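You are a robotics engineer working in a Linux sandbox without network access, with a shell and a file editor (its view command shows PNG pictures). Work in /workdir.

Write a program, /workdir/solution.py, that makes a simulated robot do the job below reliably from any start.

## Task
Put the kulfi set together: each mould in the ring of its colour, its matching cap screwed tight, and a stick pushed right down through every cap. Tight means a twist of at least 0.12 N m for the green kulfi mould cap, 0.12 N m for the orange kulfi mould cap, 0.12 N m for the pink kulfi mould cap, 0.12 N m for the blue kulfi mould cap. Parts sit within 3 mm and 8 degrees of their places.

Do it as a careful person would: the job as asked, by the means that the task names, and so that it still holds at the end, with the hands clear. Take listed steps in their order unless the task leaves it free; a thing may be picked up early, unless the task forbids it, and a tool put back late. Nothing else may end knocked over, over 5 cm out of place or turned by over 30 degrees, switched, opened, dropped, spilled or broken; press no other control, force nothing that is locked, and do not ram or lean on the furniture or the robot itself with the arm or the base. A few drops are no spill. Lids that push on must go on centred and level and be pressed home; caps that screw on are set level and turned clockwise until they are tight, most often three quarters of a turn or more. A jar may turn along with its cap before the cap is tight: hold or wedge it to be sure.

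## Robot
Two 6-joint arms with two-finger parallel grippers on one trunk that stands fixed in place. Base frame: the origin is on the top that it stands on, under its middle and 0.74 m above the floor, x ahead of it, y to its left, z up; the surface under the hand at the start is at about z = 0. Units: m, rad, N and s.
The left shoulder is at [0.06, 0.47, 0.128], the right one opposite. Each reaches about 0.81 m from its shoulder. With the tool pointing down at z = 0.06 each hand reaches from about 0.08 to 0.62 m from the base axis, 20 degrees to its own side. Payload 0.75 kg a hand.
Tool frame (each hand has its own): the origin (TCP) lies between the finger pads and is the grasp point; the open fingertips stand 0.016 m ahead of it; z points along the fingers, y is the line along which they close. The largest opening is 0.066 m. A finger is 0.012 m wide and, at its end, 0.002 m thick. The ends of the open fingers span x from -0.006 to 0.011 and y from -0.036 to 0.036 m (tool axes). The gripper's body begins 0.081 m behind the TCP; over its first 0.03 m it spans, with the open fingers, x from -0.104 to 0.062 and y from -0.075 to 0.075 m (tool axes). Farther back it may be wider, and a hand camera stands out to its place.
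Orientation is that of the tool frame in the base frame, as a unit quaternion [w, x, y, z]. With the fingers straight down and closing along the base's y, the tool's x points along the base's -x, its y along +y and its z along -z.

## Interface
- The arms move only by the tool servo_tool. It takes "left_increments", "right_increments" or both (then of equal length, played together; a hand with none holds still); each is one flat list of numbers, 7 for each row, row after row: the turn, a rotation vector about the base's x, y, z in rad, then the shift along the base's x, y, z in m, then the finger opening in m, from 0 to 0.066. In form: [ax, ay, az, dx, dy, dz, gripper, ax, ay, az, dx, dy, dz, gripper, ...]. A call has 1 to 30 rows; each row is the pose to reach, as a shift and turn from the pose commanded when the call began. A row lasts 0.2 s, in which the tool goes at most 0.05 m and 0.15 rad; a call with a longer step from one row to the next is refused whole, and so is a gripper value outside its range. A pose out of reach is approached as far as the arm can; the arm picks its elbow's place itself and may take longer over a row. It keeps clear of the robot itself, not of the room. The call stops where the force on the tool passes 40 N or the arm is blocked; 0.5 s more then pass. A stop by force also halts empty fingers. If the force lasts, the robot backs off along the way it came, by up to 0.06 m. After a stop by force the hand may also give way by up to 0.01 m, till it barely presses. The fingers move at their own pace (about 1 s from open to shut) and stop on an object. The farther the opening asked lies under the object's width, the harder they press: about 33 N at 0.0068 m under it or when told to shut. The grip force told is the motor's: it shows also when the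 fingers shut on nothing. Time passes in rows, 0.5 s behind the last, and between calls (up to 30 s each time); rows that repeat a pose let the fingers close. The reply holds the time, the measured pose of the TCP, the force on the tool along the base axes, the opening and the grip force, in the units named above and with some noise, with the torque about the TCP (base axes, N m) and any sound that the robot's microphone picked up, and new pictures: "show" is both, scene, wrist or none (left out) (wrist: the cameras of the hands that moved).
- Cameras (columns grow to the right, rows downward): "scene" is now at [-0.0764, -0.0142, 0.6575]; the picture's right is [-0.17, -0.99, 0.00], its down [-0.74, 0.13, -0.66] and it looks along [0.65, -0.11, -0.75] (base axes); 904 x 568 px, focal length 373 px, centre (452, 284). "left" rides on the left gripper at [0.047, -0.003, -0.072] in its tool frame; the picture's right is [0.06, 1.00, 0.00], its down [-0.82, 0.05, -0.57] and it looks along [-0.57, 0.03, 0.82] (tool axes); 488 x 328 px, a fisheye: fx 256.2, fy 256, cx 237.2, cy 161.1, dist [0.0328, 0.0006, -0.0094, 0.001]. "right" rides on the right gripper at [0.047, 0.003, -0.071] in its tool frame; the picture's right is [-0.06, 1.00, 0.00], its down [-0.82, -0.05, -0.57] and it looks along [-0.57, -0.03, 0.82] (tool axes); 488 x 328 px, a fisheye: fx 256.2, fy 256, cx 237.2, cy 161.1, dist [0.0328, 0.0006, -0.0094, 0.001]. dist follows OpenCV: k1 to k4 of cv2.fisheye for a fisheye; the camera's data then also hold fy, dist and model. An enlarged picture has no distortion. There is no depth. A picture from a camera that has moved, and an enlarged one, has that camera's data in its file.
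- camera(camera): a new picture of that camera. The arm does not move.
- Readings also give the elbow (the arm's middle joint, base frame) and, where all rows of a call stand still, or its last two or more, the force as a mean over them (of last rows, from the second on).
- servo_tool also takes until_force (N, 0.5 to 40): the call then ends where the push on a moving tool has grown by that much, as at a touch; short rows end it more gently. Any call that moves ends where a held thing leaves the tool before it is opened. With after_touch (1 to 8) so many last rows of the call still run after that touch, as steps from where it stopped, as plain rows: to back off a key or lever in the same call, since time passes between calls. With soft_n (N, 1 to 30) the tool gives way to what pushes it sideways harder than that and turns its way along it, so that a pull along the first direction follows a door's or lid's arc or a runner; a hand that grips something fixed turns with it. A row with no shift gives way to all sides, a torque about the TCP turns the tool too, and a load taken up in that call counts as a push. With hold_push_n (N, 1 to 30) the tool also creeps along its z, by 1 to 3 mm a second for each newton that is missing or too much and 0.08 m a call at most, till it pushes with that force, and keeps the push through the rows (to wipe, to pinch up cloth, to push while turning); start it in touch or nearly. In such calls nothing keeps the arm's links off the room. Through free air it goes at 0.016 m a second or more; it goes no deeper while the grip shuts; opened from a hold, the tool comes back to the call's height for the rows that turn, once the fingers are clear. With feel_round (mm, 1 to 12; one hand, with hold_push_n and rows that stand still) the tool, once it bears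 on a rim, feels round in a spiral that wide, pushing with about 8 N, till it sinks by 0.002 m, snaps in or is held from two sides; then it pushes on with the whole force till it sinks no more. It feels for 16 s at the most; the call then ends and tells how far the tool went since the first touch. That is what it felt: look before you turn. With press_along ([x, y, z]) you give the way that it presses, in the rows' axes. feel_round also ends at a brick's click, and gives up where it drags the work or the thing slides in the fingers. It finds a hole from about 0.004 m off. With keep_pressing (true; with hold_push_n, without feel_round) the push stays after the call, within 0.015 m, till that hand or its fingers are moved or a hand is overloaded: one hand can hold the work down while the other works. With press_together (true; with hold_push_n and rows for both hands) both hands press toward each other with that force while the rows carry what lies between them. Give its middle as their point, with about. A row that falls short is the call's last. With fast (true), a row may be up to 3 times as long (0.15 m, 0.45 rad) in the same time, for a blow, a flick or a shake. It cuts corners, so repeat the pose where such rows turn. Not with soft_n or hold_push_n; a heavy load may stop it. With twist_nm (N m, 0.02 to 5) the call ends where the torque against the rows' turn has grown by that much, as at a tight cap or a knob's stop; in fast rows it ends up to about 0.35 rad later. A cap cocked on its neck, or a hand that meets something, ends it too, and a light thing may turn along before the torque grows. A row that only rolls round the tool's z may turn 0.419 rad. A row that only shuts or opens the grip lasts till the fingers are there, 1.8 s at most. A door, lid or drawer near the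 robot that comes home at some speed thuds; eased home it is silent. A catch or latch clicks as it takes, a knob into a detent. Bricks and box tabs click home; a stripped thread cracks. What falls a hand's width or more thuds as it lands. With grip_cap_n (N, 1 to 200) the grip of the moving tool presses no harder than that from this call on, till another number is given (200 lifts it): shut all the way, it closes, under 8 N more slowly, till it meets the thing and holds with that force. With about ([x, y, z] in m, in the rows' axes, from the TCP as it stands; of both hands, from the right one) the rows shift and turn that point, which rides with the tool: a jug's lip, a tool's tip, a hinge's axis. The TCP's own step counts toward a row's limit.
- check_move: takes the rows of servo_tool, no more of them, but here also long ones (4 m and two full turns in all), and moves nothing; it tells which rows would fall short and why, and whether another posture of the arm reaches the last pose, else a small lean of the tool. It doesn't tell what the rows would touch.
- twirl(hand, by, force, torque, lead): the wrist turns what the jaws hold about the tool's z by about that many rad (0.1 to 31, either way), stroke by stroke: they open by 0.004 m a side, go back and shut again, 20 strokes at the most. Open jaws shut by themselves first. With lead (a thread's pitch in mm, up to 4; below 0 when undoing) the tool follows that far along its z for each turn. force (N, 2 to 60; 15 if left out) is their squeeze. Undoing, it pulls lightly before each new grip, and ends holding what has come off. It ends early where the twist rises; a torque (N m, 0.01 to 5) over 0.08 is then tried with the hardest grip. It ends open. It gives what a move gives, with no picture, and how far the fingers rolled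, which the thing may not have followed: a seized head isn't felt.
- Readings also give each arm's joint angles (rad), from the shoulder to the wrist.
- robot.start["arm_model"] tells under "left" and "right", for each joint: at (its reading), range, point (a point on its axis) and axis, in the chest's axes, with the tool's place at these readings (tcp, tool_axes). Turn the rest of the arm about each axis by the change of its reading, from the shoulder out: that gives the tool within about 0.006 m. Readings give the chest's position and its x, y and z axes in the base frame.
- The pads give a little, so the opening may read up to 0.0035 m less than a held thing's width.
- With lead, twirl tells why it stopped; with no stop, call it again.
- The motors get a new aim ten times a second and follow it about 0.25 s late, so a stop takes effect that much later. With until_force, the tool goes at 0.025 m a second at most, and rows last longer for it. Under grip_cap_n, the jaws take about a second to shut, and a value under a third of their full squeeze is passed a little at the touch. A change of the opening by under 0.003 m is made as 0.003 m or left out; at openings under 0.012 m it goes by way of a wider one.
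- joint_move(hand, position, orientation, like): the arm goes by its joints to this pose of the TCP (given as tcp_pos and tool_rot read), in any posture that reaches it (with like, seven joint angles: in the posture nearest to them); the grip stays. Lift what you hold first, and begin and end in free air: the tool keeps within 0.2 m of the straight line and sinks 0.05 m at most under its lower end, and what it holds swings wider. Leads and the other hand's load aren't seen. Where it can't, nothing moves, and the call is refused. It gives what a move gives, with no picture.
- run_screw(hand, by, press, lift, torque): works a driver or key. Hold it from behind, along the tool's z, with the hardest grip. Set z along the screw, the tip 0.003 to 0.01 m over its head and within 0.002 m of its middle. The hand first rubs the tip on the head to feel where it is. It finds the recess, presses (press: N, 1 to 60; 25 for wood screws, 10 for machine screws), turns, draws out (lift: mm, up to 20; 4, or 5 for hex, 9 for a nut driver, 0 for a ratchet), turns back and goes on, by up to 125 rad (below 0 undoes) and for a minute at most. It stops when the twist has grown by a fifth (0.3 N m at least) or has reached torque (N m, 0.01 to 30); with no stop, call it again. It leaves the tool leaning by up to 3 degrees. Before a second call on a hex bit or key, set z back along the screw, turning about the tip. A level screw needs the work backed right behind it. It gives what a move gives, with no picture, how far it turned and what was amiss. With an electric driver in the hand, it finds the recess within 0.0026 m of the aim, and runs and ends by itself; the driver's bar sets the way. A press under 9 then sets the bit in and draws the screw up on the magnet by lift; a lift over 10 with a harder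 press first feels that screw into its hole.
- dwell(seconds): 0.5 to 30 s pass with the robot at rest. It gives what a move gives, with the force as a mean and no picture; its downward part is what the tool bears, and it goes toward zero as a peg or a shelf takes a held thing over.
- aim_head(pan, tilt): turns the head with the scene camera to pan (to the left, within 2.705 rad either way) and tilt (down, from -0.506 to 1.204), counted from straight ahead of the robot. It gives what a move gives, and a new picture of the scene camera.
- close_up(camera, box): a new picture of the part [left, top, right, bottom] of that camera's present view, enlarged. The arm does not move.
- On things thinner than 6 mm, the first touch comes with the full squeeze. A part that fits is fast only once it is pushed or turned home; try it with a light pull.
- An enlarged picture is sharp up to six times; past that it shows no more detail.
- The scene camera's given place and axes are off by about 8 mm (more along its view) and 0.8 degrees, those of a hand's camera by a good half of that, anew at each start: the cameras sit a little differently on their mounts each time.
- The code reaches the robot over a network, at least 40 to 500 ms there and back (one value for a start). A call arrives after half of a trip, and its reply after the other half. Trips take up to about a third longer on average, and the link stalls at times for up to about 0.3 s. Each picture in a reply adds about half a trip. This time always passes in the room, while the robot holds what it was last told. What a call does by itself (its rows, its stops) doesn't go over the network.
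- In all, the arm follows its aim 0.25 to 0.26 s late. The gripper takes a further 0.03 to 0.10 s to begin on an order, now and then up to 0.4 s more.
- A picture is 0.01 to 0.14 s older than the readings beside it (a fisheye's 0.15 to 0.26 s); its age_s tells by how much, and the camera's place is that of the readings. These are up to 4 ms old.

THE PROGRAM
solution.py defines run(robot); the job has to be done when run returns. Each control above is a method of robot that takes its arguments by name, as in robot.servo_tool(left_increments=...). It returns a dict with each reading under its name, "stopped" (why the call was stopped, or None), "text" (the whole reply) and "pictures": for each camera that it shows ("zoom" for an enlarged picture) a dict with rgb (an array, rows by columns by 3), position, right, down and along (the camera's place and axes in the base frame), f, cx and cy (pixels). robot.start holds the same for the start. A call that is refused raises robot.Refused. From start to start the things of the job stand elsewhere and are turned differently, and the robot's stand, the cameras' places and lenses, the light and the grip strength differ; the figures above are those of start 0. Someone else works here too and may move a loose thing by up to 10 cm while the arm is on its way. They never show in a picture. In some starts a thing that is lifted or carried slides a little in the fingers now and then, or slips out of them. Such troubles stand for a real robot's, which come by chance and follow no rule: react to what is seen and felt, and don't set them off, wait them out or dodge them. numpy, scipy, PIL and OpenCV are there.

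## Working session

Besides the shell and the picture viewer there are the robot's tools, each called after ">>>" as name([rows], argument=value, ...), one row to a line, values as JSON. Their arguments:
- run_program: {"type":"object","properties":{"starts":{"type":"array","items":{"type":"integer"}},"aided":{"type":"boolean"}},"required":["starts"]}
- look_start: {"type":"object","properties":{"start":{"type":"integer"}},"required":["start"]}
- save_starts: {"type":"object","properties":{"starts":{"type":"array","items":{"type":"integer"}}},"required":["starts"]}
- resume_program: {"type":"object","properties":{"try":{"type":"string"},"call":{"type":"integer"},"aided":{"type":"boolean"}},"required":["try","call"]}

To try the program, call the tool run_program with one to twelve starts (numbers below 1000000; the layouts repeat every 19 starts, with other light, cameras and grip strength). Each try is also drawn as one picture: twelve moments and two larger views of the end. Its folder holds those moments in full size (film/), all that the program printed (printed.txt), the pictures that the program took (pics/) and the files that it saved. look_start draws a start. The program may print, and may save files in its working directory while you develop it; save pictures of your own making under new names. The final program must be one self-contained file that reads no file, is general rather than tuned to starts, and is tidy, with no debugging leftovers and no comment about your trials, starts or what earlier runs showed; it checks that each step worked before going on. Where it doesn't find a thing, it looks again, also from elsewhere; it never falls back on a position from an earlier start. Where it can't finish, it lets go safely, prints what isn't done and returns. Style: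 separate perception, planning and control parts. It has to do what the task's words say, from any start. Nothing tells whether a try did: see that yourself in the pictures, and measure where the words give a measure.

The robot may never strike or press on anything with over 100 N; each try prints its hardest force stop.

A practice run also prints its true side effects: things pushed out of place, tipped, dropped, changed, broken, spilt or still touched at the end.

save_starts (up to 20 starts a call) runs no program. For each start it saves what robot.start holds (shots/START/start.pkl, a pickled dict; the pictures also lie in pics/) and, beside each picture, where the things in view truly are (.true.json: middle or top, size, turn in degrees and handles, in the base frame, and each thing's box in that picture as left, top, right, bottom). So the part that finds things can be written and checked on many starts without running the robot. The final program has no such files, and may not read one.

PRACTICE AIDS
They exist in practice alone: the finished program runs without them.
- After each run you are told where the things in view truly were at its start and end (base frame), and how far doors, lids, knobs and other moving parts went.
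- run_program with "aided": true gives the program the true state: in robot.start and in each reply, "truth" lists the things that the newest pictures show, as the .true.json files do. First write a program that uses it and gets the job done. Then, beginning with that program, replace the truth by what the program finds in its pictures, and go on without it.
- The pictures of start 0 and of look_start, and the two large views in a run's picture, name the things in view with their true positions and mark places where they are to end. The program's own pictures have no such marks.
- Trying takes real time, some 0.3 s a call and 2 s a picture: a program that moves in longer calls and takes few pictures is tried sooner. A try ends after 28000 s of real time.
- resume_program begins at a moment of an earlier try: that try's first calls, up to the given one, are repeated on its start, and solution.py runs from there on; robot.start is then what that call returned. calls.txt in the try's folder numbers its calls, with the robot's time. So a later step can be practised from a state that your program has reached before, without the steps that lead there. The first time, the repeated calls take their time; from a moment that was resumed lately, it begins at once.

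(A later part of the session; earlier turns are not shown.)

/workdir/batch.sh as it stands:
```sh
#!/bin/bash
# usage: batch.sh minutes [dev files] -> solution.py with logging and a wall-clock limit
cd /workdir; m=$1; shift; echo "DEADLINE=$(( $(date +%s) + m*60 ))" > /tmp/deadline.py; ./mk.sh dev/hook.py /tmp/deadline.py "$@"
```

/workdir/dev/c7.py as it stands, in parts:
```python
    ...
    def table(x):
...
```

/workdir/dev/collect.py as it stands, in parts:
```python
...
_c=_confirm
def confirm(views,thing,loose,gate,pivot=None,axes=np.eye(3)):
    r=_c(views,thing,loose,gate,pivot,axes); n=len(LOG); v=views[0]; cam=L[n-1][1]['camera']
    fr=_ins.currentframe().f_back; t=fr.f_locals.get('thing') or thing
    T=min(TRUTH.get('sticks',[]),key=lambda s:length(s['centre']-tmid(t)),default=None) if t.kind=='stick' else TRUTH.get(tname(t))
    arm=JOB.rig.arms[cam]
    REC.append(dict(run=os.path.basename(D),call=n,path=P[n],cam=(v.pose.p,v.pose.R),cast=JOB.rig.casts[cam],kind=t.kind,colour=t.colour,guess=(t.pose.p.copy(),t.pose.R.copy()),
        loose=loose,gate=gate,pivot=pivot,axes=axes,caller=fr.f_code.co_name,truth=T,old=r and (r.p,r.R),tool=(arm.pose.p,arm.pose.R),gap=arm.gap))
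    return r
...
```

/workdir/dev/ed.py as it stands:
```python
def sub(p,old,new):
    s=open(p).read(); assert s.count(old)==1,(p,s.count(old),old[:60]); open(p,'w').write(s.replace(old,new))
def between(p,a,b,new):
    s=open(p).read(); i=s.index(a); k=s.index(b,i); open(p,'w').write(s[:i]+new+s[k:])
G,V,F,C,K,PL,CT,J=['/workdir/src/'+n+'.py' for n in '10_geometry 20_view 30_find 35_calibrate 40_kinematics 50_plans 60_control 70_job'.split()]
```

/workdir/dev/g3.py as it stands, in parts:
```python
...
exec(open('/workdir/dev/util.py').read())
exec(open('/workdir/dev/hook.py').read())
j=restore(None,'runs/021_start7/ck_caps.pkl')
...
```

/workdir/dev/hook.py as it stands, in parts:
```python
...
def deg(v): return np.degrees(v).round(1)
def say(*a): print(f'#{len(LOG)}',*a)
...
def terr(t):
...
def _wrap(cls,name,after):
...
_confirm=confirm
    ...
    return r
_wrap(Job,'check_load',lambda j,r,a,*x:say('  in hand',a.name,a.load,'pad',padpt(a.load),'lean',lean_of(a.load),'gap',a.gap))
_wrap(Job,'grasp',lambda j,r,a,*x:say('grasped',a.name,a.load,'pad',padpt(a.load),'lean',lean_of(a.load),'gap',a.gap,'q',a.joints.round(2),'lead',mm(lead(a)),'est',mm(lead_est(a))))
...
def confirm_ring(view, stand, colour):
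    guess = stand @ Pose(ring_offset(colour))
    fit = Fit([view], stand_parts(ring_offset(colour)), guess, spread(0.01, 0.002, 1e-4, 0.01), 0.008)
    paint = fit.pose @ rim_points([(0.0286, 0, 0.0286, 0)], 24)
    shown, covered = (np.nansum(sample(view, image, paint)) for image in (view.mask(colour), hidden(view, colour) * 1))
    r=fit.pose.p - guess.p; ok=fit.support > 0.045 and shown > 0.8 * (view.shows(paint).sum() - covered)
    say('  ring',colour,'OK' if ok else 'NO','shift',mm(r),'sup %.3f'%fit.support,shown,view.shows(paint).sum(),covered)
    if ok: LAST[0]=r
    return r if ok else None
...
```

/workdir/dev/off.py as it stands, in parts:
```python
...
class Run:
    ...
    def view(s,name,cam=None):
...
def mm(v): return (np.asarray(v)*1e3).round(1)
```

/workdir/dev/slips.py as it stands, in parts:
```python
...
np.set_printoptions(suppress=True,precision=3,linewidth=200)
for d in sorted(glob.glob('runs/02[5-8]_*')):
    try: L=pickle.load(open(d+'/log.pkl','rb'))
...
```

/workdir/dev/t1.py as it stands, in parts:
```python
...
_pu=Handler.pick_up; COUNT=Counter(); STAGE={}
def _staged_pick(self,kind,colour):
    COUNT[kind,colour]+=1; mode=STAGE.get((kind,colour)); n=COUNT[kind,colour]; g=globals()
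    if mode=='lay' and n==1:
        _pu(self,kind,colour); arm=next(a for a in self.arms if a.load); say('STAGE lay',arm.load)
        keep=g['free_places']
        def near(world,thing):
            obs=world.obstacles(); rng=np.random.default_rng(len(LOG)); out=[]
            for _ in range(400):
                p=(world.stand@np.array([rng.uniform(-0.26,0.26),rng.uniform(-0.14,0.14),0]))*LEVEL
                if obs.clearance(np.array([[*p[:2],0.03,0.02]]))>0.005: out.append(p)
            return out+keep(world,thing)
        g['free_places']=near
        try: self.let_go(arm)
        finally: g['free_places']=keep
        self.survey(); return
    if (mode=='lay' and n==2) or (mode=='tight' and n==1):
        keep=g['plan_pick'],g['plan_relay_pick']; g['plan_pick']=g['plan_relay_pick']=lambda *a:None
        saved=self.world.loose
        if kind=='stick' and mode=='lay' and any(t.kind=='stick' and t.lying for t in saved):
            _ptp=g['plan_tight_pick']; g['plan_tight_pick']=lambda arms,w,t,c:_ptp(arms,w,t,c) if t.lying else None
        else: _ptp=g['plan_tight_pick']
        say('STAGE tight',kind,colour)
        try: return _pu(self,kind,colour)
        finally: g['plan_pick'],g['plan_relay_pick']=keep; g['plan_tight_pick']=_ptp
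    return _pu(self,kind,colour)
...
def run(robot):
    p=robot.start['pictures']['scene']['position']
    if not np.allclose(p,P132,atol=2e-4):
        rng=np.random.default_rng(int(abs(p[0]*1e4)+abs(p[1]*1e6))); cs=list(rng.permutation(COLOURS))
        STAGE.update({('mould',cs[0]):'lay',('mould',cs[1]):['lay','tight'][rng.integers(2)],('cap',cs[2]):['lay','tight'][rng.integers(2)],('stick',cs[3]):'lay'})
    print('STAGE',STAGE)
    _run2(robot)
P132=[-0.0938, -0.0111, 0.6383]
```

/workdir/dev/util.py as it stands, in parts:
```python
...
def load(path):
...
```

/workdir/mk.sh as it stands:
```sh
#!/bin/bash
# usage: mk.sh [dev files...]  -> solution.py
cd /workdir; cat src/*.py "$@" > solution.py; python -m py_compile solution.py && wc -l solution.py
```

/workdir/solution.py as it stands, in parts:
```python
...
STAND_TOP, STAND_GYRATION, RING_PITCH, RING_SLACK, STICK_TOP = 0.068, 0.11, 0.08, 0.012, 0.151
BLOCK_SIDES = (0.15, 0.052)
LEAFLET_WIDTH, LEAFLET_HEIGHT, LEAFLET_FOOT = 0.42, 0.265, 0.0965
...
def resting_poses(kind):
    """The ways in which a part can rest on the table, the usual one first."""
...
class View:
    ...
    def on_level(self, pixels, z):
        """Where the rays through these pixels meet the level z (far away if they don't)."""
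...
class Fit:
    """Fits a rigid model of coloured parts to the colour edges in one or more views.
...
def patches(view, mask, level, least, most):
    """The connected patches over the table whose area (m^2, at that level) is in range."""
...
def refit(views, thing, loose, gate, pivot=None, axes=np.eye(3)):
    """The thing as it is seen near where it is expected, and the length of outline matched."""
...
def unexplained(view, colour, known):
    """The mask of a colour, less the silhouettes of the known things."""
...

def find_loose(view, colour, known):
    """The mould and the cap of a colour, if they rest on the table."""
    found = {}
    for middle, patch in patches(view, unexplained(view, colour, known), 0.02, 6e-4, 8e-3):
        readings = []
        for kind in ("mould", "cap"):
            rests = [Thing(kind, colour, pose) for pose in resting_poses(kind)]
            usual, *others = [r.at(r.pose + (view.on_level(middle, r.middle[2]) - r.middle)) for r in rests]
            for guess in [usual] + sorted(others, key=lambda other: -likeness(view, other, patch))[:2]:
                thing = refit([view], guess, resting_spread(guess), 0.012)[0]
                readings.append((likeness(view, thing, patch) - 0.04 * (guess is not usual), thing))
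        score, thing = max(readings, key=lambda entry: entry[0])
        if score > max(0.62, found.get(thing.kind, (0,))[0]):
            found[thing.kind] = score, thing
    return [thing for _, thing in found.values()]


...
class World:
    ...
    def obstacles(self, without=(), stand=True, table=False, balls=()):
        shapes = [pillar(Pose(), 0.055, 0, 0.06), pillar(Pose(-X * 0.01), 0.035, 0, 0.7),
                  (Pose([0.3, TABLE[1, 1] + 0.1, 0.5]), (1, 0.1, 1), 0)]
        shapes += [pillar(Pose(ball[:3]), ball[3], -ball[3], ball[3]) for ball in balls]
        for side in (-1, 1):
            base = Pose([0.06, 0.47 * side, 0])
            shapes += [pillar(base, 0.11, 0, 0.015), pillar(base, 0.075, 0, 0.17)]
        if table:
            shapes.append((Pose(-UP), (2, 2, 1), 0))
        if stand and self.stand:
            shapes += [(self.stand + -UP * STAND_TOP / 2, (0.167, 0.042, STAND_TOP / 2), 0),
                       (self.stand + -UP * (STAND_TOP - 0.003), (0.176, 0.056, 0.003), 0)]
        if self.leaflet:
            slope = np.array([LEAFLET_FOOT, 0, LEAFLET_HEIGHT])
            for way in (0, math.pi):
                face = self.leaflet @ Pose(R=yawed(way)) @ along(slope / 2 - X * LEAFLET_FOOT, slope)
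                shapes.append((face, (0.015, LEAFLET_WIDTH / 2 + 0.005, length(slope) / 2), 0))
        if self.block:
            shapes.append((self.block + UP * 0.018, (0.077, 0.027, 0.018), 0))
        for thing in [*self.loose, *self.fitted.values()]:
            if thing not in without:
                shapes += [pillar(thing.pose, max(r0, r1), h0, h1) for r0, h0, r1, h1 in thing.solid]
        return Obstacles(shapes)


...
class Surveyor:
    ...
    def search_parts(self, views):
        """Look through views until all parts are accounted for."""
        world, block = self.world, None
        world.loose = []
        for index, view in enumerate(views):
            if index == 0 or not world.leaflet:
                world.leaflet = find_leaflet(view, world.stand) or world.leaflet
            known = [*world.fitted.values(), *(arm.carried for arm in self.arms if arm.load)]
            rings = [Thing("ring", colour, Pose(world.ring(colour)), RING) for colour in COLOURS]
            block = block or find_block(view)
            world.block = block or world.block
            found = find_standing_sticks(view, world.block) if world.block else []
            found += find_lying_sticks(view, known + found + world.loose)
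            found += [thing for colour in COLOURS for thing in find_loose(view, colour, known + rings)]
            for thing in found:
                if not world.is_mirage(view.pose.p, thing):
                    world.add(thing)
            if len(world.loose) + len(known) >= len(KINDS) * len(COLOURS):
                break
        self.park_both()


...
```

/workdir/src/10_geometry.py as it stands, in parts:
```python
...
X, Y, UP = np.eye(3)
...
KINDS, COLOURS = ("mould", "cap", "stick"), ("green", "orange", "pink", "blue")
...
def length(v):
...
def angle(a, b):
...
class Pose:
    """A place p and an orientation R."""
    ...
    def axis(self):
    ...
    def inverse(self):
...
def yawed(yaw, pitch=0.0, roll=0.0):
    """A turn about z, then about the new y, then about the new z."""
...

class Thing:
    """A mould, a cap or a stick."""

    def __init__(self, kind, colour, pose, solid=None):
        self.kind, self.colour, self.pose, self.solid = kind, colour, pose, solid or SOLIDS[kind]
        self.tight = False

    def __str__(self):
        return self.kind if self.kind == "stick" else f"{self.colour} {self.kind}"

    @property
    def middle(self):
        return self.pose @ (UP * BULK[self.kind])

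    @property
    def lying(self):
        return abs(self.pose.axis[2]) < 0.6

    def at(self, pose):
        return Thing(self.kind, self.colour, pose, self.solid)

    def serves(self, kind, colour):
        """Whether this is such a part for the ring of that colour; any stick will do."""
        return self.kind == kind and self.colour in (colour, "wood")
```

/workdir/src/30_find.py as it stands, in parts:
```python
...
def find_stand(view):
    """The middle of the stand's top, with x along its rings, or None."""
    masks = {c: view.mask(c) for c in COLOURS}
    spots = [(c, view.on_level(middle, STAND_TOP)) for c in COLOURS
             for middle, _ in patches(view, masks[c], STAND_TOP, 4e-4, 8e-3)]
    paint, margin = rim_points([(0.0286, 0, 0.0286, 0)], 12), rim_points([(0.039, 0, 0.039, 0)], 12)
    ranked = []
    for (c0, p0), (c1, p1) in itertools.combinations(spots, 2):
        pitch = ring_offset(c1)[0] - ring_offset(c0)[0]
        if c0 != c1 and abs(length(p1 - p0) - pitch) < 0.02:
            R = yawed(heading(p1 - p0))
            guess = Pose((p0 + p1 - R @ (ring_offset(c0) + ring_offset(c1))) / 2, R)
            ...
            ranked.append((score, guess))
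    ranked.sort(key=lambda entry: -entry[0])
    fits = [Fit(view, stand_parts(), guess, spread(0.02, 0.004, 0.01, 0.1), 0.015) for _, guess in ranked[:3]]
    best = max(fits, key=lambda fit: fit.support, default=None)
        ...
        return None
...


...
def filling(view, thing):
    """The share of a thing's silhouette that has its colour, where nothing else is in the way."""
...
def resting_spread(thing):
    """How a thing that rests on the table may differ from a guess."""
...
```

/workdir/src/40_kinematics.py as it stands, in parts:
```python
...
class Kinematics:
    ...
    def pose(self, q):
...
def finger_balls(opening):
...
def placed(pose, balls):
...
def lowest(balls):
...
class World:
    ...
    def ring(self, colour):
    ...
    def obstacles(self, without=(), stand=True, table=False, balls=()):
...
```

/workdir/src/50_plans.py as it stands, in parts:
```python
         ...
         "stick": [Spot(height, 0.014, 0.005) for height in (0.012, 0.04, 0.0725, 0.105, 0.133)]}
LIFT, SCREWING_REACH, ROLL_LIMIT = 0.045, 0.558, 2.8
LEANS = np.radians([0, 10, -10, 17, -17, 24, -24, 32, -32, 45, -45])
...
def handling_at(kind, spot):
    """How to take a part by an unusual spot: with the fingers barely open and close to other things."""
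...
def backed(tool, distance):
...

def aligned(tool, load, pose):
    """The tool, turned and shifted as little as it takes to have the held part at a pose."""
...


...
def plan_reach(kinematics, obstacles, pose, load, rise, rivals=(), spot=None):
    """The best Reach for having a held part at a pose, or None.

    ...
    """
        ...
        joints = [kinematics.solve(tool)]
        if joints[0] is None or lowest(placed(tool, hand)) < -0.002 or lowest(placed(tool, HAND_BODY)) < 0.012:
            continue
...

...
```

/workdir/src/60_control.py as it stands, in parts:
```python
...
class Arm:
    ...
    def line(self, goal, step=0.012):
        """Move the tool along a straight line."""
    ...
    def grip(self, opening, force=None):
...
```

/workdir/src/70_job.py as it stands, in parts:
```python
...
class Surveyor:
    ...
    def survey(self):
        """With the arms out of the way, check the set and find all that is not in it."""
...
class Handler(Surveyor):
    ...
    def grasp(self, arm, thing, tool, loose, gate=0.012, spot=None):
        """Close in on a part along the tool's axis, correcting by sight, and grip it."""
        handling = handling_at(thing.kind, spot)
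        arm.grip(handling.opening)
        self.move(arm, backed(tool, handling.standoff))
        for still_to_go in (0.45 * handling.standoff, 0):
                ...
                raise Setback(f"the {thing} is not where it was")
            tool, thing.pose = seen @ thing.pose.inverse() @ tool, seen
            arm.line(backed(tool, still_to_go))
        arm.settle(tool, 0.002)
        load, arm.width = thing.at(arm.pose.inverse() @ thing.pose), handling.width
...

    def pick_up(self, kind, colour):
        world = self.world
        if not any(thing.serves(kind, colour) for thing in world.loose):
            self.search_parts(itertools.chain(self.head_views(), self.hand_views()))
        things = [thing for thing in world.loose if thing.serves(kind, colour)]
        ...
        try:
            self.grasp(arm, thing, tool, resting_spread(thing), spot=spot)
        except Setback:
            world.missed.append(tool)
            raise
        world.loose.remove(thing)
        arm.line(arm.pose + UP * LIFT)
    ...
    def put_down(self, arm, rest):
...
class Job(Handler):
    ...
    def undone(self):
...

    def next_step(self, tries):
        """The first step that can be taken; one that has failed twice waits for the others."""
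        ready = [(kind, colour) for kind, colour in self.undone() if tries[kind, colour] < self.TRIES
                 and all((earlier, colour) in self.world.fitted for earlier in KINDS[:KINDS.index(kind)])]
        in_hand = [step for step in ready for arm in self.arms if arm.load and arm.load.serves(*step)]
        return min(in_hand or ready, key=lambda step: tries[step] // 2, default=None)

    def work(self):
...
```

```bash
cd /workdir && sed -n 1,120p src/40_kinematics.py
```

```text
# ======================================================================================
# Planning: the arms and the room
# ======================================================================================

OPEN = 0.066
SHOULDER = np.eye(6)[1]
FINGERTIP = 0.016
FINGER_CORNERS = np.array([[0.0075, -0.0336, FINGERTIP], [0.0075, 0.0336, FINGERTIP]])


class Kinematics:
    """One arm's waist, shoulder, elbow, forearm roll, wrist pitch and wrist roll."""

    UPPER_ARM, CROOK, FOREARM, HAND = math.hypot(0.0595, 0.3), math.atan2(0.0595, 0.3), 0.3, 0.2
    LOW = np.array([-2.9, -1.7, 0.48, -2.8, 0.2, -2.86])
    HIGH = np.array([2.9, 1.17, 2.95, 2.8, 2.08, 2.86])
    # The corners of the gripper's rail, and the room round the shoulder that they have to keep out of.
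    RAIL = np.array([(x, y, -0.085) for x in (-0.025, 0.035) for y in (-0.075, 0.075)])
    BASE_AHEAD, BASE_ABOVE = 0.125, 0.08

    def __init__(self, side):
        self.side, self.shoulder = side, np.array([0.06, 0.47 * side, 0.128])

    def links(self, q):
        """The elbow, the wrist and the pose of the tool."""
        elbow = self.shoulder + yawed(q[0], q[1] + self.CROOK)[:, 2] * self.UPPER_ARM
        forearm = yawed(q[0], q[1] + q[2])
        wrist = elbow + forearm[:, 2] * self.FOREARM
        R = forearm @ yawed(*q[3:])
        return elbow, wrist, Pose(wrist + R[:, 2] * self.HAND, R)

    def pose(self, q):
        return self.links(q)[2]

    def joints(self, pose):
        wrist = pose.p - pose.axis * self.HAND - self.shoulder
        a, b = self.UPPER_ARM, self.FOREARM
        bend = math.acos(np.clip((wrist @ wrist - a * a - b * b) / (2 * a * b), -1, 1))
        waist = heading(wrist)
        upper = angle(wrist, UP) - math.atan2(b * math.sin(bend), a + b * math.cos(bend))
        M = yawed(waist, upper + bend).T @ pose.R
        return np.array([waist, upper - self.CROOK, bend + self.CROOK, math.atan2(M[1, 2], M[0, 2]),
                         angle(M[:, 2], UP), math.atan2(M[2, 1], -M[2, 0])])

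    def solve(self, pose):
        """The joints for a pose, or None if it isn't comfortably within reach."""
        q = self.joints(pose)
        ahead, _, height = ((pose @ self.RAIL - self.shoulder) @ yawed(q[0])).T
        clear_of_base = np.all((ahead > self.BASE_AHEAD) | (height > self.BASE_ABOVE))
        return q if clear_of_base and np.all((q >= self.LOW) & (q <= self.HIGH)) else None

    def distance(self, point):
        return length((point - self.shoulder) * LEVEL)

    def outward(self, point):
        return unit((point - self.shoulder) * LEVEL)

    def facing(self, point, lean=0.0, roll=0.0):
        """The tool at a point, pointing down and leaning away from the shoulder."""
        return Pose(point, yawed(heading(self.outward(point)), math.pi - lean, roll))

    def leaned(self, pose, pivot):
        """The pose, leaned outward about a point no more than it takes to reach it."""
        sideways = np.cross(self.outward(pivot), UP)
        for lean in np.radians(np.arange(0, 40, 0.5)):
            R = turn(sideways * lean)
            tilted = Pose(pivot + R @ (pose.p - pivot), R @ pose.R)
            q = self.joints(tilted)
            if q[2] >= self.LOW[2] and q[4] <= self.HIGH[4]:
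                return tilted
        raise Setback("a place is out of reach")

    def jacobian(self, q, point):
        """How a point that rides with the tool moves with each joint."""
        return np.stack([(self.pose(q + 1e-5 * d) @ point - self.pose(q) @ point) / 1e-5 for d in np.eye(6)], 1)

    def rest(self):
        return self.joints(self.facing(np.array([0.29, 0.43 * self.side, 0.3]), 0.2))


# Bodies are rows of balls: x, y, z and radius.
HAND_BODY = np.array([(x, y, -0.094, 0.02) for x in (-0.016, 0.016) for y in (-0.058, -0.03, 0, 0.03, 0.058)]
                     + [(0.047, 0, -0.082, 0.019), (-0.06, 0, -0.115, 0.025), (-0.092, 0, -0.112, 0.03),
                        (-0.095, 0, -0.135, 0.03), (0, 0, -0.135, 0.042), (0, 0, -0.19, 0.04)])


def finger_balls(opening):
    return np.array([(0.0025 + sx * (0.004 + 0.13 * s), sy * (opening / 2 + 0.002 + 0.25 * s),
                      FINGERTIP - 0.003 - s, 0.003 + 0.25 * s)
                     for s in (0, 0.008, 0.018, 0.03, 0.045, 0.062) for sx in (-1, 1) for sy in (-1, 1)])


def solid_balls(solid):
    return np.array([(0, 0, h0 + (h1 - h0) * f, r0 + (r1 - r0) * f) for r0, h0, r1, h1 in solid
                     for f in np.linspace(0, 1, 2 + int((h1 - h0) / 0.015))])


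def placed(pose, balls):
    return np.c_[pose @ balls[:, :3], balls[:, 3]]


def hand_balls(opening, load=None):
    """The hand in tool axes; `load` is a Thing whose pose is given in those axes."""
    carried = [placed(load.pose, solid_balls(load.solid))] if load else []
    return np.concatenate([HAND_BODY, finger_balls(opening)] + carried)


def lowest(balls):
    return (balls[:, 2] - balls[:, 3]).min()


def arm_balls(kinematics, q, hand):
    elbow, wrist, tool = kinematics.links(q)
    crook = kinematics.shoulder + yawed(q[0], q[1])[:, 2] * kinematics.UPPER_ARM * math.cos(kinematics.CROOK)
    return np.concatenate([placed(tool, hand), np.c_[[*np.linspace(wrist, elbow, 6)[1:], crook], np.full(6, 0.04)]])


def separation(a, b):
    return (np.linalg.norm(a[:, None, :3] - b[None, :, :3], axis=-1) - a[:, None, 3] - b[None, :, 3]).min()
```

```bash
cd /workdir && sed -i "s#runs/02\[5-8\]_\*#runs/0[23]*#" dev/slips.py && python dev/slips.py 2>&1 | cut -c1-200; grep -l "held thing left\|slipped" runs/030_*/printed.txt; cat runs/030_*/printed.txt | sort | uniq -c | sort -rn | cut -c1-170
```

```text
runs/026_start25 581 t 1228.6 right [ 0.33  -0.169  0.149] #551 ==== DO fit_stick orange t 1174.3 r
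     #571   in hand right stick pad [-10.5  -0.   16.4] lean (0.2, -0.9) gap 0.0025
     new [] ['#550   stand [ 347.3 -131.4   55.3] 66.2']
runs/026_start27 630 t 1182.3 right [ 0.132 -0.015  0.033] #585 ==== DO fit_cap blue t 1088.4 real 
     #612   in hand left blue cap pad [2.  0.1 9.7] lean (-1.0, -0.1) gap 0.0508
     new ['bc^142,-11'] ['#593   stand [404.2 -77.9  52.4] -96.0']
runs/027_start23 357 t 669.0 left [0.168 0.001 0.062] #354 ==== DO fit_mould green t 659.0 rea
     #348   in hand left green cap pad [5.8 0.  7.7] lean (-12.7, 0.7) gap 0.0516
     new ['ws^119,-33', 'ws^165,-80', 'gmL63,109', 'ws^143,-49', 'ws^185,-102'] ['#349   stand [394.5 -71.8  68. ] -74.0']
runs/027_start30 469 t 750.0 right [0.118 0.087 0.081] #466 ==== DO fit_mould pink t 741.1 real
     #459   in hand right pink cap pad [ 0.4 -0.1  9.9] lean (-3.6, 0.9) gap 0.0493
     new ['pmL281,173'] ['#461   stand [ 345.8 -112.1   68. ] -99.7']
runs/027_start32 415 t 722.9 left [0.165 0.115 0.075] #371 ==== DO fit_mould orange t 640.4 re
     #414 grasped left orange mould pad [ 3.7  0.  -0.5] lean (90.0, -0.0) gap 0.0429 q [-1.35  0.13  2.14  0.18  0
     new ['omL155,117'] ['#380   stand [335.9 -63.8  68. ] -76.1']
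runs/027_start63 338 t 664.7 right [0.284 0.001 0.074] #335 ==== DO fit_mould green t 654.3 rea
     #329   in hand right green cap pad [ 0.6 -0.2 12.3] lean (-3.8, -0.5) gap 0.0497
     new ['gmv303,3'] ['#330   stand [ 359.4 -143.4   68. ] 65.8']
runs/027_start66 249 t 497.5 right [ 0.288 -0.153  0.261] #196 ==== DO fit_mould blue t 377.7 real
     #246   in hand right blue mould pad [ 2.  -0.2 -1.3] lean (1.6, -0.1) gap 0.0422
     new ['bmL154,-54'] ['#195   stand [ 337.  -112.9   68. ] -96.5']
runs/028_start81 320 t 525.3 right [ 0.324 -0.324  0.199] #307 ==== DO fit_cap orange t 498.6 real
     #319   in hand right orange cap pad [ 1.4 -0.1 10.4] lean (-0.9, 0.8) gap 0.0515
     new ['oc^324,-369'] ['#306   stand [293.7   6.5  68. ] -97.4']
runs/028_start84 188 t 362.2 left [0.378 0.158 0.243] #175 ==== DO fit_mould pink t 334.5 real
     #187   in hand left pink mould pad [0.9 0.2 0. ] lean (-179.5, 0.0) gap 0.0432
     new ['pmL566,217'] ['#174   stand [397.8 -71.1  68. ] -96.9']
runs/032_start132 512 t 860.3 left [0.193 0.217 0.195] #498 ==== DO fit_cap blue t 829.4 real 1
     #511   in hand left blue cap pad [ 1.3 -0.  10.9] lean (-2.3, -0.5) gap 0.0504
     new ['bc^168,241'] ['#497   stand [271.7 -63.1  68. ] -93.3']
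runs/032_start133 900 t 1473.3 right [ 0.23  -0.04   0.337] #871 ==== DO fit_mould pink t 1420.0 rea
     #889   in hand left pink mould pad [ 2.   1.9 -7. ] lean (-121.3, -2.4) gap 0.0416
runs/030_start132/printed.txt
     11 The kulfi set is put together
      5 Setback: there is no way to get the pink mould to its ring
      1 Setback: the stick is not where it was
      1 Setback: the orange cap is not where it was
      1 Setback: the green cap is not where it was
      1 Setback: the fingers missed the stick
      1 Setback: stopped in row 11 (left hand): the held thing left the tool; the commanded pose is now the measured one
      1 Not done: the stick at the pink ring
      1 Not done: the mould at the pink ring
      1 Not done: the cap at the pink ring
```

```bash
cd /workdir && cat > /tmp/e.py <<'EOF'
exec(open('/workdir/dev/ed.py').read())
sub(G,'''class Thing:
    """A mould, a cap or a stick."""
''','''class Displaced(Setback):
    """A part was found in another pose than was planned for; that pose has been noted."""


class Thing:
    """A mould, a cap or a stick."""
''')
sub(J,'''        handling = handling_at(thing.kind, spot)
        arm.grip(handling.opening)
''','''        handling, planned = handling_at(thing.kind, spot), thing.at(thing.pose)
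        arm.grip(handling.opening)
''')
sub(J,'''            tool, thing.pose = seen @ thing.pose.inverse() @ tool, seen
            arm.line(backed(tool, still_to_go))
''','''            tool, thing.pose = above_table(seen @ thing.pose.inverse() @ tool, handling.opening), seen
            if length(thing.middle - planned.middle) > 0.03 or angle(seen.axis, planned.pose.axis) > 0.25:
                raise Displaced(f"the {thing} is not as it seemed from afar")
            arm.line(backed(tool, still_to_go))
''')
sub(J,'''            self.grasp(arm, thing, tool, resting_spread(thing), spot=spot)
        except Setback:
''','''            self.grasp(arm, thing, tool, resting_spread(thing), spot=spot)
        except Displaced:
            return
        except Setback:
''')
sub(J,'''    def pick_up(self, kind, colour):
        world = self.world
''','''    def pick_up(self, kind, colour):
        """Take a part off the table; the hands stay empty if it turns out to need another plan."""
        world = self.world
''')
sub(PL,'''def aligned(tool, load, pose):''','''def above_table(tool, opening):
    """The tool, raised if its fingers would press into the table."""
    return tool + UP * max(-GRAZE - lowest(placed(tool, finger_balls(opening))), 0)


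def aligned(tool, load, pose):''')
sub(PL,'''lowest(placed(tool, hand)) < -0.002 or''','''lowest(placed(tool, hand)) < -GRAZE or''')
sub(PL,'''LIFT, SCREWING_REACH, ROLL_LIMIT = 0.045, 0.558, 2.8''','''LIFT, GRAZE, SCREWING_REACH, ROLL_LIMIT = 0.045, 0.002, 0.558, 2.8''')
between(J,'''    def next_step(self, tries):''','''        in_hand = [''','''    def next_step(self, tries):
        """The first step that can be taken; one that has failed twice waits for those at other rings."""
        due = [(kind, colour) for kind, colour in self.undone() if tries[kind, colour] < self.TRIES]
        ready = [(kind, colour) for kind, colour in due
                 if all((earlier, colour) in self.world.fitted and (earlier, colour) not in due
                        for earlier in KINDS[:KINDS.index(kind)])]
''')
EOF
python /tmp/e.py; grep -n "def next_step" -A10 src/70_job.py; grep -n "DO\|Setback" runs/032_start133/printed.txt | cut -c1-140 | tail -42
```

```text
540:    def next_step(self, tries):
541-        """The first step that can be taken; one that has failed twice waits for those at other rings."""
542-        due = [(kind, colour) for kind, colour in self.undone() if tries[kind, colour] < self.TRIES]
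543-        ready = [(kind, colour) for kind, colour in due
544-                 if all((earlier, colour) in self.world.fitted and (earlier, colour) not in due
545-                        for earlier in KINDS[:KINDS.index(kind)])]
546-        in_hand = [step for step in ready for arm in self.arms if arm.load and arm.load.serves(*step)]
547-        return min(in_hand or ready, key=lambda step: tries[step] // 2, default=None)
548-
549-    def work(self):
550-        """Do the steps in their order, and look at everything afresh after each."""
11:#56 ==== DO fit_mould green t 89.0 real 156
50:#122 ==== DO fit_mould orange t 203.9 real 396
80:#168 ==== DO fit_mould pink t 277.2 real 557
103:Setback: the pink mould is not where it was
114:#201 ==== DO fit_mould pink t 329.9 real 659
136:#235 ==== DO fit_mould blue t 379.7 real 773
171:#283 ==== DO fit_cap green t 454.1 real 931
249:#399 ==== DO fit_cap orange t 659.2 real 1381
291:#466 ==== DO fit_cap pink t 774.9 real 1638
302:Setback: the mouth of the pink mould is not in its place
320:#495 ==== DO fit_cap pink t 821.7 real 1734
326:Setback: the mouth of the pink mould is not in its place
344:#510 ==== DO fit_cap pink t 851.2 real 1803
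350:Setback: the mouth of the pink mould is not in its place
368:#525 ==== DO fit_cap pink t 880.0 real 1866
374:Setback: the mouth of the pink mould is not in its place
392:#540 ==== DO fit_cap pink t 907.7 real 1928
398:Setback: the mouth of the pink mould is not in its place
416:#555 ==== DO fit_cap pink t 935.2 real 1991
422:Setback: the mouth of the pink mould is not in its place
440:#570 ==== DO fit_cap blue t 962.7 real 2056
504:#652 ==== DO fit_stick green t 1105.8 real 2356
535:#689 ==== DO fit_stick orange t 1156.8 real 2457
598:#769 ==== DO fit_stick blue t 1269.0 real 2708
625:#802 ==== DO fit_mould pink t 1314.5 real 2810
646:#835 ==== DO fit_mould pink t 1362.9 real 2948
655:Setback: the pink mould is not in the hand as it was
669:#871 ==== DO fit_mould pink t 1420.0 real 3090
682:Setback: stopped in row 1 (right hand): the held thing left the tool; the commanded pose is now the measured one
```

```bash
cd /workdir && cat > /tmp/e.py <<'EOF'
exec(open('/workdir/dev/ed.py').read())
sub(F,'''def find_loose(view, colour, known):
    """The mould and the cap of a colour, if they rest on the table."""
    found = {}
    for middle, patch in patches(view, unexplained(view, colour, known), 0.02, 6e-4, 8e-3):
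        readings = []
        for kind in ("mould", "cap"):
            rests = [Thing(kind, colour, pose) for pose in resting_poses(kind)]
''','''def find_loose(view, colour, known, stand):
    """The mould and the cap of a colour, if they rest on the table or on top of the stand."""
    found = {}
    for middle, patch in patches(view, unexplained(view, colour, known), 0.02, 6e-4, 8e-3):
        on_stand = np.all(np.abs(stand.inverse() @ view.on_level(middle, STAND_TOP))[:2] < STAND_HALF_SIDES)
        readings = []
        for kind in ("mould", "cap"):
            rests = [Thing(kind, colour, pose + UP * STAND_TOP * on_stand) for pose in resting_poses(kind)]
''')
sub(G,'''BLOCK_SIDES = (0.15, 0.052)''','''STAND_HALF_SIDES, BLOCK_SIDES = (0.167, 0.042), (0.15, 0.052)''')
sub(K,'''(0.167, 0.042, STAND_TOP / 2)''','''(*STAND_HALF_SIDES, STAND_TOP / 2)''')
sub(J,'''find_loose(view, colour, known + rings)]''','''find_loose(view, colour, known + rings, world.stand)]''')

H='/workdir/dev/hook.py'
between(H,'def confirm(views,','_wrap(Job,\'check_load\'','''def confirm(v,thing,loose,gate,pivot=None,axes=None):
    r=_confirm(v,thing,loose,gate,pivot,axes)
    first,sup=refit(v,thing,loose,gate,pivot,axes); seen=thing.at(r) if r else first
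    say('  see',thing,('OK' if length(first.middle-seen.middle)<1e-9 else 'OK2') if r else 'NO','moved',mm(seen.middle-thing.middle),'turn',deg(angle(seen.pose.axis,thing.pose.axis)),'sup1 %.2f share %.2f'%(sup,filling(v,seen)),'err',terr(seen) if TRUTH else '')
    return r
''')
sub(H,'Fit([view], stand_parts','Fit(view, stand_parts')
EOF
python /tmp/e.py; grep -n "find_loose\|refit(\[\|confirm(\[" dev/collect.py dev/off.py dev/t1.py; cat dev/off.py | head -40; ./mk.sh; python -m pyflakes solution.py 2>/dev/null; awk 'length>122{print FILENAME": "FNR": "length}' src/*.py
```

```text
# offline calibration of a clean run from its pictures
exec(open('/workdir/dev/w.py').read())
class Run:
    def __init__(s,d):
        s.d=d; s.files=sorted(glob.glob(d+'/pics/*.png'),key=lambda f:(int(os.path.basename(f).split('_')[0]),f))
        st=pickle.load(open('/workdir/shots/0/start.pkl','rb')); s.K={n:Kinematics(1 if n=='left' else -1) for n in ('left','right')}
        s.stated={}
        for n in s.K:
            m=st['arm_model'][n]; tool=Pose(np.add(m['tcp'],st['chest position']),squared_up(m['tool_axes']))
            s.stated[n]=tool.inverse()@stated_pose(st['pictures'][n])
        s.casts={n:colour_cast(load(f'{d}/pics/000_{n}')) for n in ('scene','left','right')}
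        cache='/tmp/cal_'+os.path.basename(d)+'.pkl'
        if os.path.exists(cache):
            x=pickle.load(open(cache,'rb')); s.stand,s.scene_mount=Pose(*x[0]),Pose(*x[1]); s.arms={n:(o,Pose(*m)) for n,(o,m) in x[2].items()}; return
        fs=[f for f in s.files if '/000_' not in f]; zooms=[f for f in fs if 'zoom' in f]
        sc=load([f for f in fs[:fs.index(zooms[0])] if 'scene' in f][-1]); stand=find_stand(View(sc,stated_pose(sc),s.casts['scene']))
        def sight(camera,view,joints=None):
            rough=Fit(view,stand_parts(),stand,spread(0.015,0.008,0.03,0.1),0.03)
            fit=Fit(view,stand_parts(),rough.pose,spread(0.02,0.02,0.1,0.1),0.005)
            return [Sighting(camera,view,fit,joints)] if fit.support>0.4 else []
        z=load(zooms[0]); S=sight('scene',View(z,stated_pose(z),s.casts['scene'])); hands={}
        for n in s.K:
            views=[]
            for f in fs[fs.index(zooms[0]):fs.index(zooms[1])]:
                if n in os.path.basename(f):
                    p=load(f); views.append(View(p,stated_pose(p),s.casts[n])); S+=sight(n,views[-1],s.K[n].joints(stated_pose(p)@s.stated[n].inverse()))
            hands[n]=s.K[n],s.stated[n],views[0].rays(find_fingertips(views))@views[0].pose.R
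        s.stand,s.scene_mount,s.arms=calibrate(S,stand,stated_pose(z),hands)
        pickle.dump(((s.stand.p,s.stand.R),(s.scene_mount.p,s.scene_mount.R),{n:(o,(m.p,m.R)) for n,(o,m) in s.arms.items()}),open(cache,'wb'))
    def tool(s,name,cam=None):
        cam=cam or name.split('_')[1]; p=load(f'{s.d}/pics/{name}')
        return s.K[cam].pose(s.K[cam].joints(stated_pose(p)@s.stated[cam].inverse())+s.arms[cam][0])
    def view(s,name,cam=None):
        cam=cam or name.split('_')[1]; p=load(f'{s.d}/pics/{name}')
        if cam in ('scene','zoom'): return View(p,stated_pose(p)@s.scene_mount,s.casts['scene'])
        return View(p,s.tool(name,cam)@s.arms[cam][1],s.casts[cam])
def mm(v): return (np.asarray(v)*1e3).round(1)
2108 solution.py
```

```bash
cd /workdir && cat > /tmp/e.py <<'EOF'
exec(open('/workdir/dev/ed.py').read())
T='/workdir/dev/t1.py'
sub(T,'''    if mode=='lay' and n==1:
''','''    if mode in ('own','other','between') and n==1:
        _pu(self,kind,colour); arm=next(a for a in self.arms if a.load); w=self.world
        empty=[c for c in COLOURS if ('mould',c) not in w.fitted and c!=colour]
        places={'own':[w.ring(colour)],'other':[w.ring(c) for c in empty],'between':[(w.ring(c)+w.ring(d))/2 for c,d in zip(COLOURS,COLOURS[1:]) if ('mould',c) not in w.fitted and ('mould',d) not in w.fitted]}[mode]
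        for p in places:
            for way in (0,math.pi):
                rest=Pose(R=w.stand.R@yawed(way))@resting_poses('mould')[1]+p
                if abs(rest.axis[2]+arm.load.pose.axis[2])<0.65 and plan_reach(arm.kinematics,w.obstacles(),rest,arm.load,LIFT):
                    say('STAGE set down on the stand',mode,arm.load,mm(p)); self.put_down(arm,rest); self.survey(); return
        say('STAGE no way to set down on the stand'); return
    if mode=='lay' and n==1:
''')
between(T,"    if not np.allclose(p,P132","    print('STAGE'","""    rng=np.random.default_rng(int(abs(p[0]*1e4)+abs(p[1]*1e6))); cs=list(rng.permutation(COLOURS))
    STAGE.update({('mould',cs[0]):'lay',('mould',cs[1]):['lay','tight'][rng.integers(2)],('cap',cs[2]):['lay','tight'][rng.integers(2)],('stick',cs[3]):'lay'})
    if not any(np.allclose(p,q,atol=2e-4) for q in OLD):
        STAGE.clear(); m=['own','other','between']
        STAGE.update({('mould','green'):m[rng.integers(3)],('mould','orange'):m[rng.integers(3)],('mould','pink'):m[rng.integers(2)],('mould','blue'):'lay',('cap',cs[2]):'lay'})
""")
import json
old=[json.load(open(f'/workdir/runs/032_start{s}/pics/000_scene.json'))['position'] for s in (133,135,145)]
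sub(T,'P132=[-0.0938, -0.0111, 0.6383]',f'OLD={old}')
sub(T,"_pu(self,kind,colour); arm=next(a for a in self.arms if a.load); w=self.world","_pu(self,kind,colour); arm=next((a for a in self.arms if a.load),None); w=self.world\n        if not arm: return")
sub(T,"_pu(self,kind,colour); arm=next(a for a in self.arms if a.load); say('STAGE lay',arm.load)","_pu(self,kind,colour); arm=next((a for a in self.arms if a.load),None)\n        if not arm: return\n        say('STAGE lay',arm.load)")
EOF
python /tmp/e.py; tail -14 dev/t1.py; cp -r src src_bak_ctx10; ./batch.sh 130 dev/t1.py
```

```text
Handler.pick_up=_staged_pick
_pre(Job,'grasp',lambda j,a,t,tool,*x,**k:k.get('spot') and say('TIGHT',a.name,t,k['spot'],'tool lean',deg(angle(tool.axis,-UP)),'at',mm(t.middle)))
MAXBAD=9
_run2=run
def run(robot):
    p=robot.start['pictures']['scene']['position']
    rng=np.random.default_rng(int(abs(p[0]*1e4)+abs(p[1]*1e6))); cs=list(rng.permutation(COLOURS))
    STAGE.update({('mould',cs[0]):'lay',('mould',cs[1]):['lay','tight'][rng.integers(2)],('cap',cs[2]):['lay','tight'][rng.integers(2)],('stick',cs[3]):'lay'})
    if not any(np.allclose(p,q,atol=2e-4) for q in OLD):
        STAGE.clear(); m=['own','other','between']
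        STAGE.update({('mould','green'):m[rng.integers(3)],('mould','orange'):m[rng.integers(3)],('mould','pink'):m[rng.integers(2)],('mould','blue'):'lay',('cap',cs[2]):'lay'})
    print('STAGE',STAGE)
    _run2(robot)
OLD=[[-0.078, -0.0148, 0.6555], [-0.0869, -0.005, 0.6438], [-0.1011, 0.0093, 0.6324]]
2302 solution.py
```

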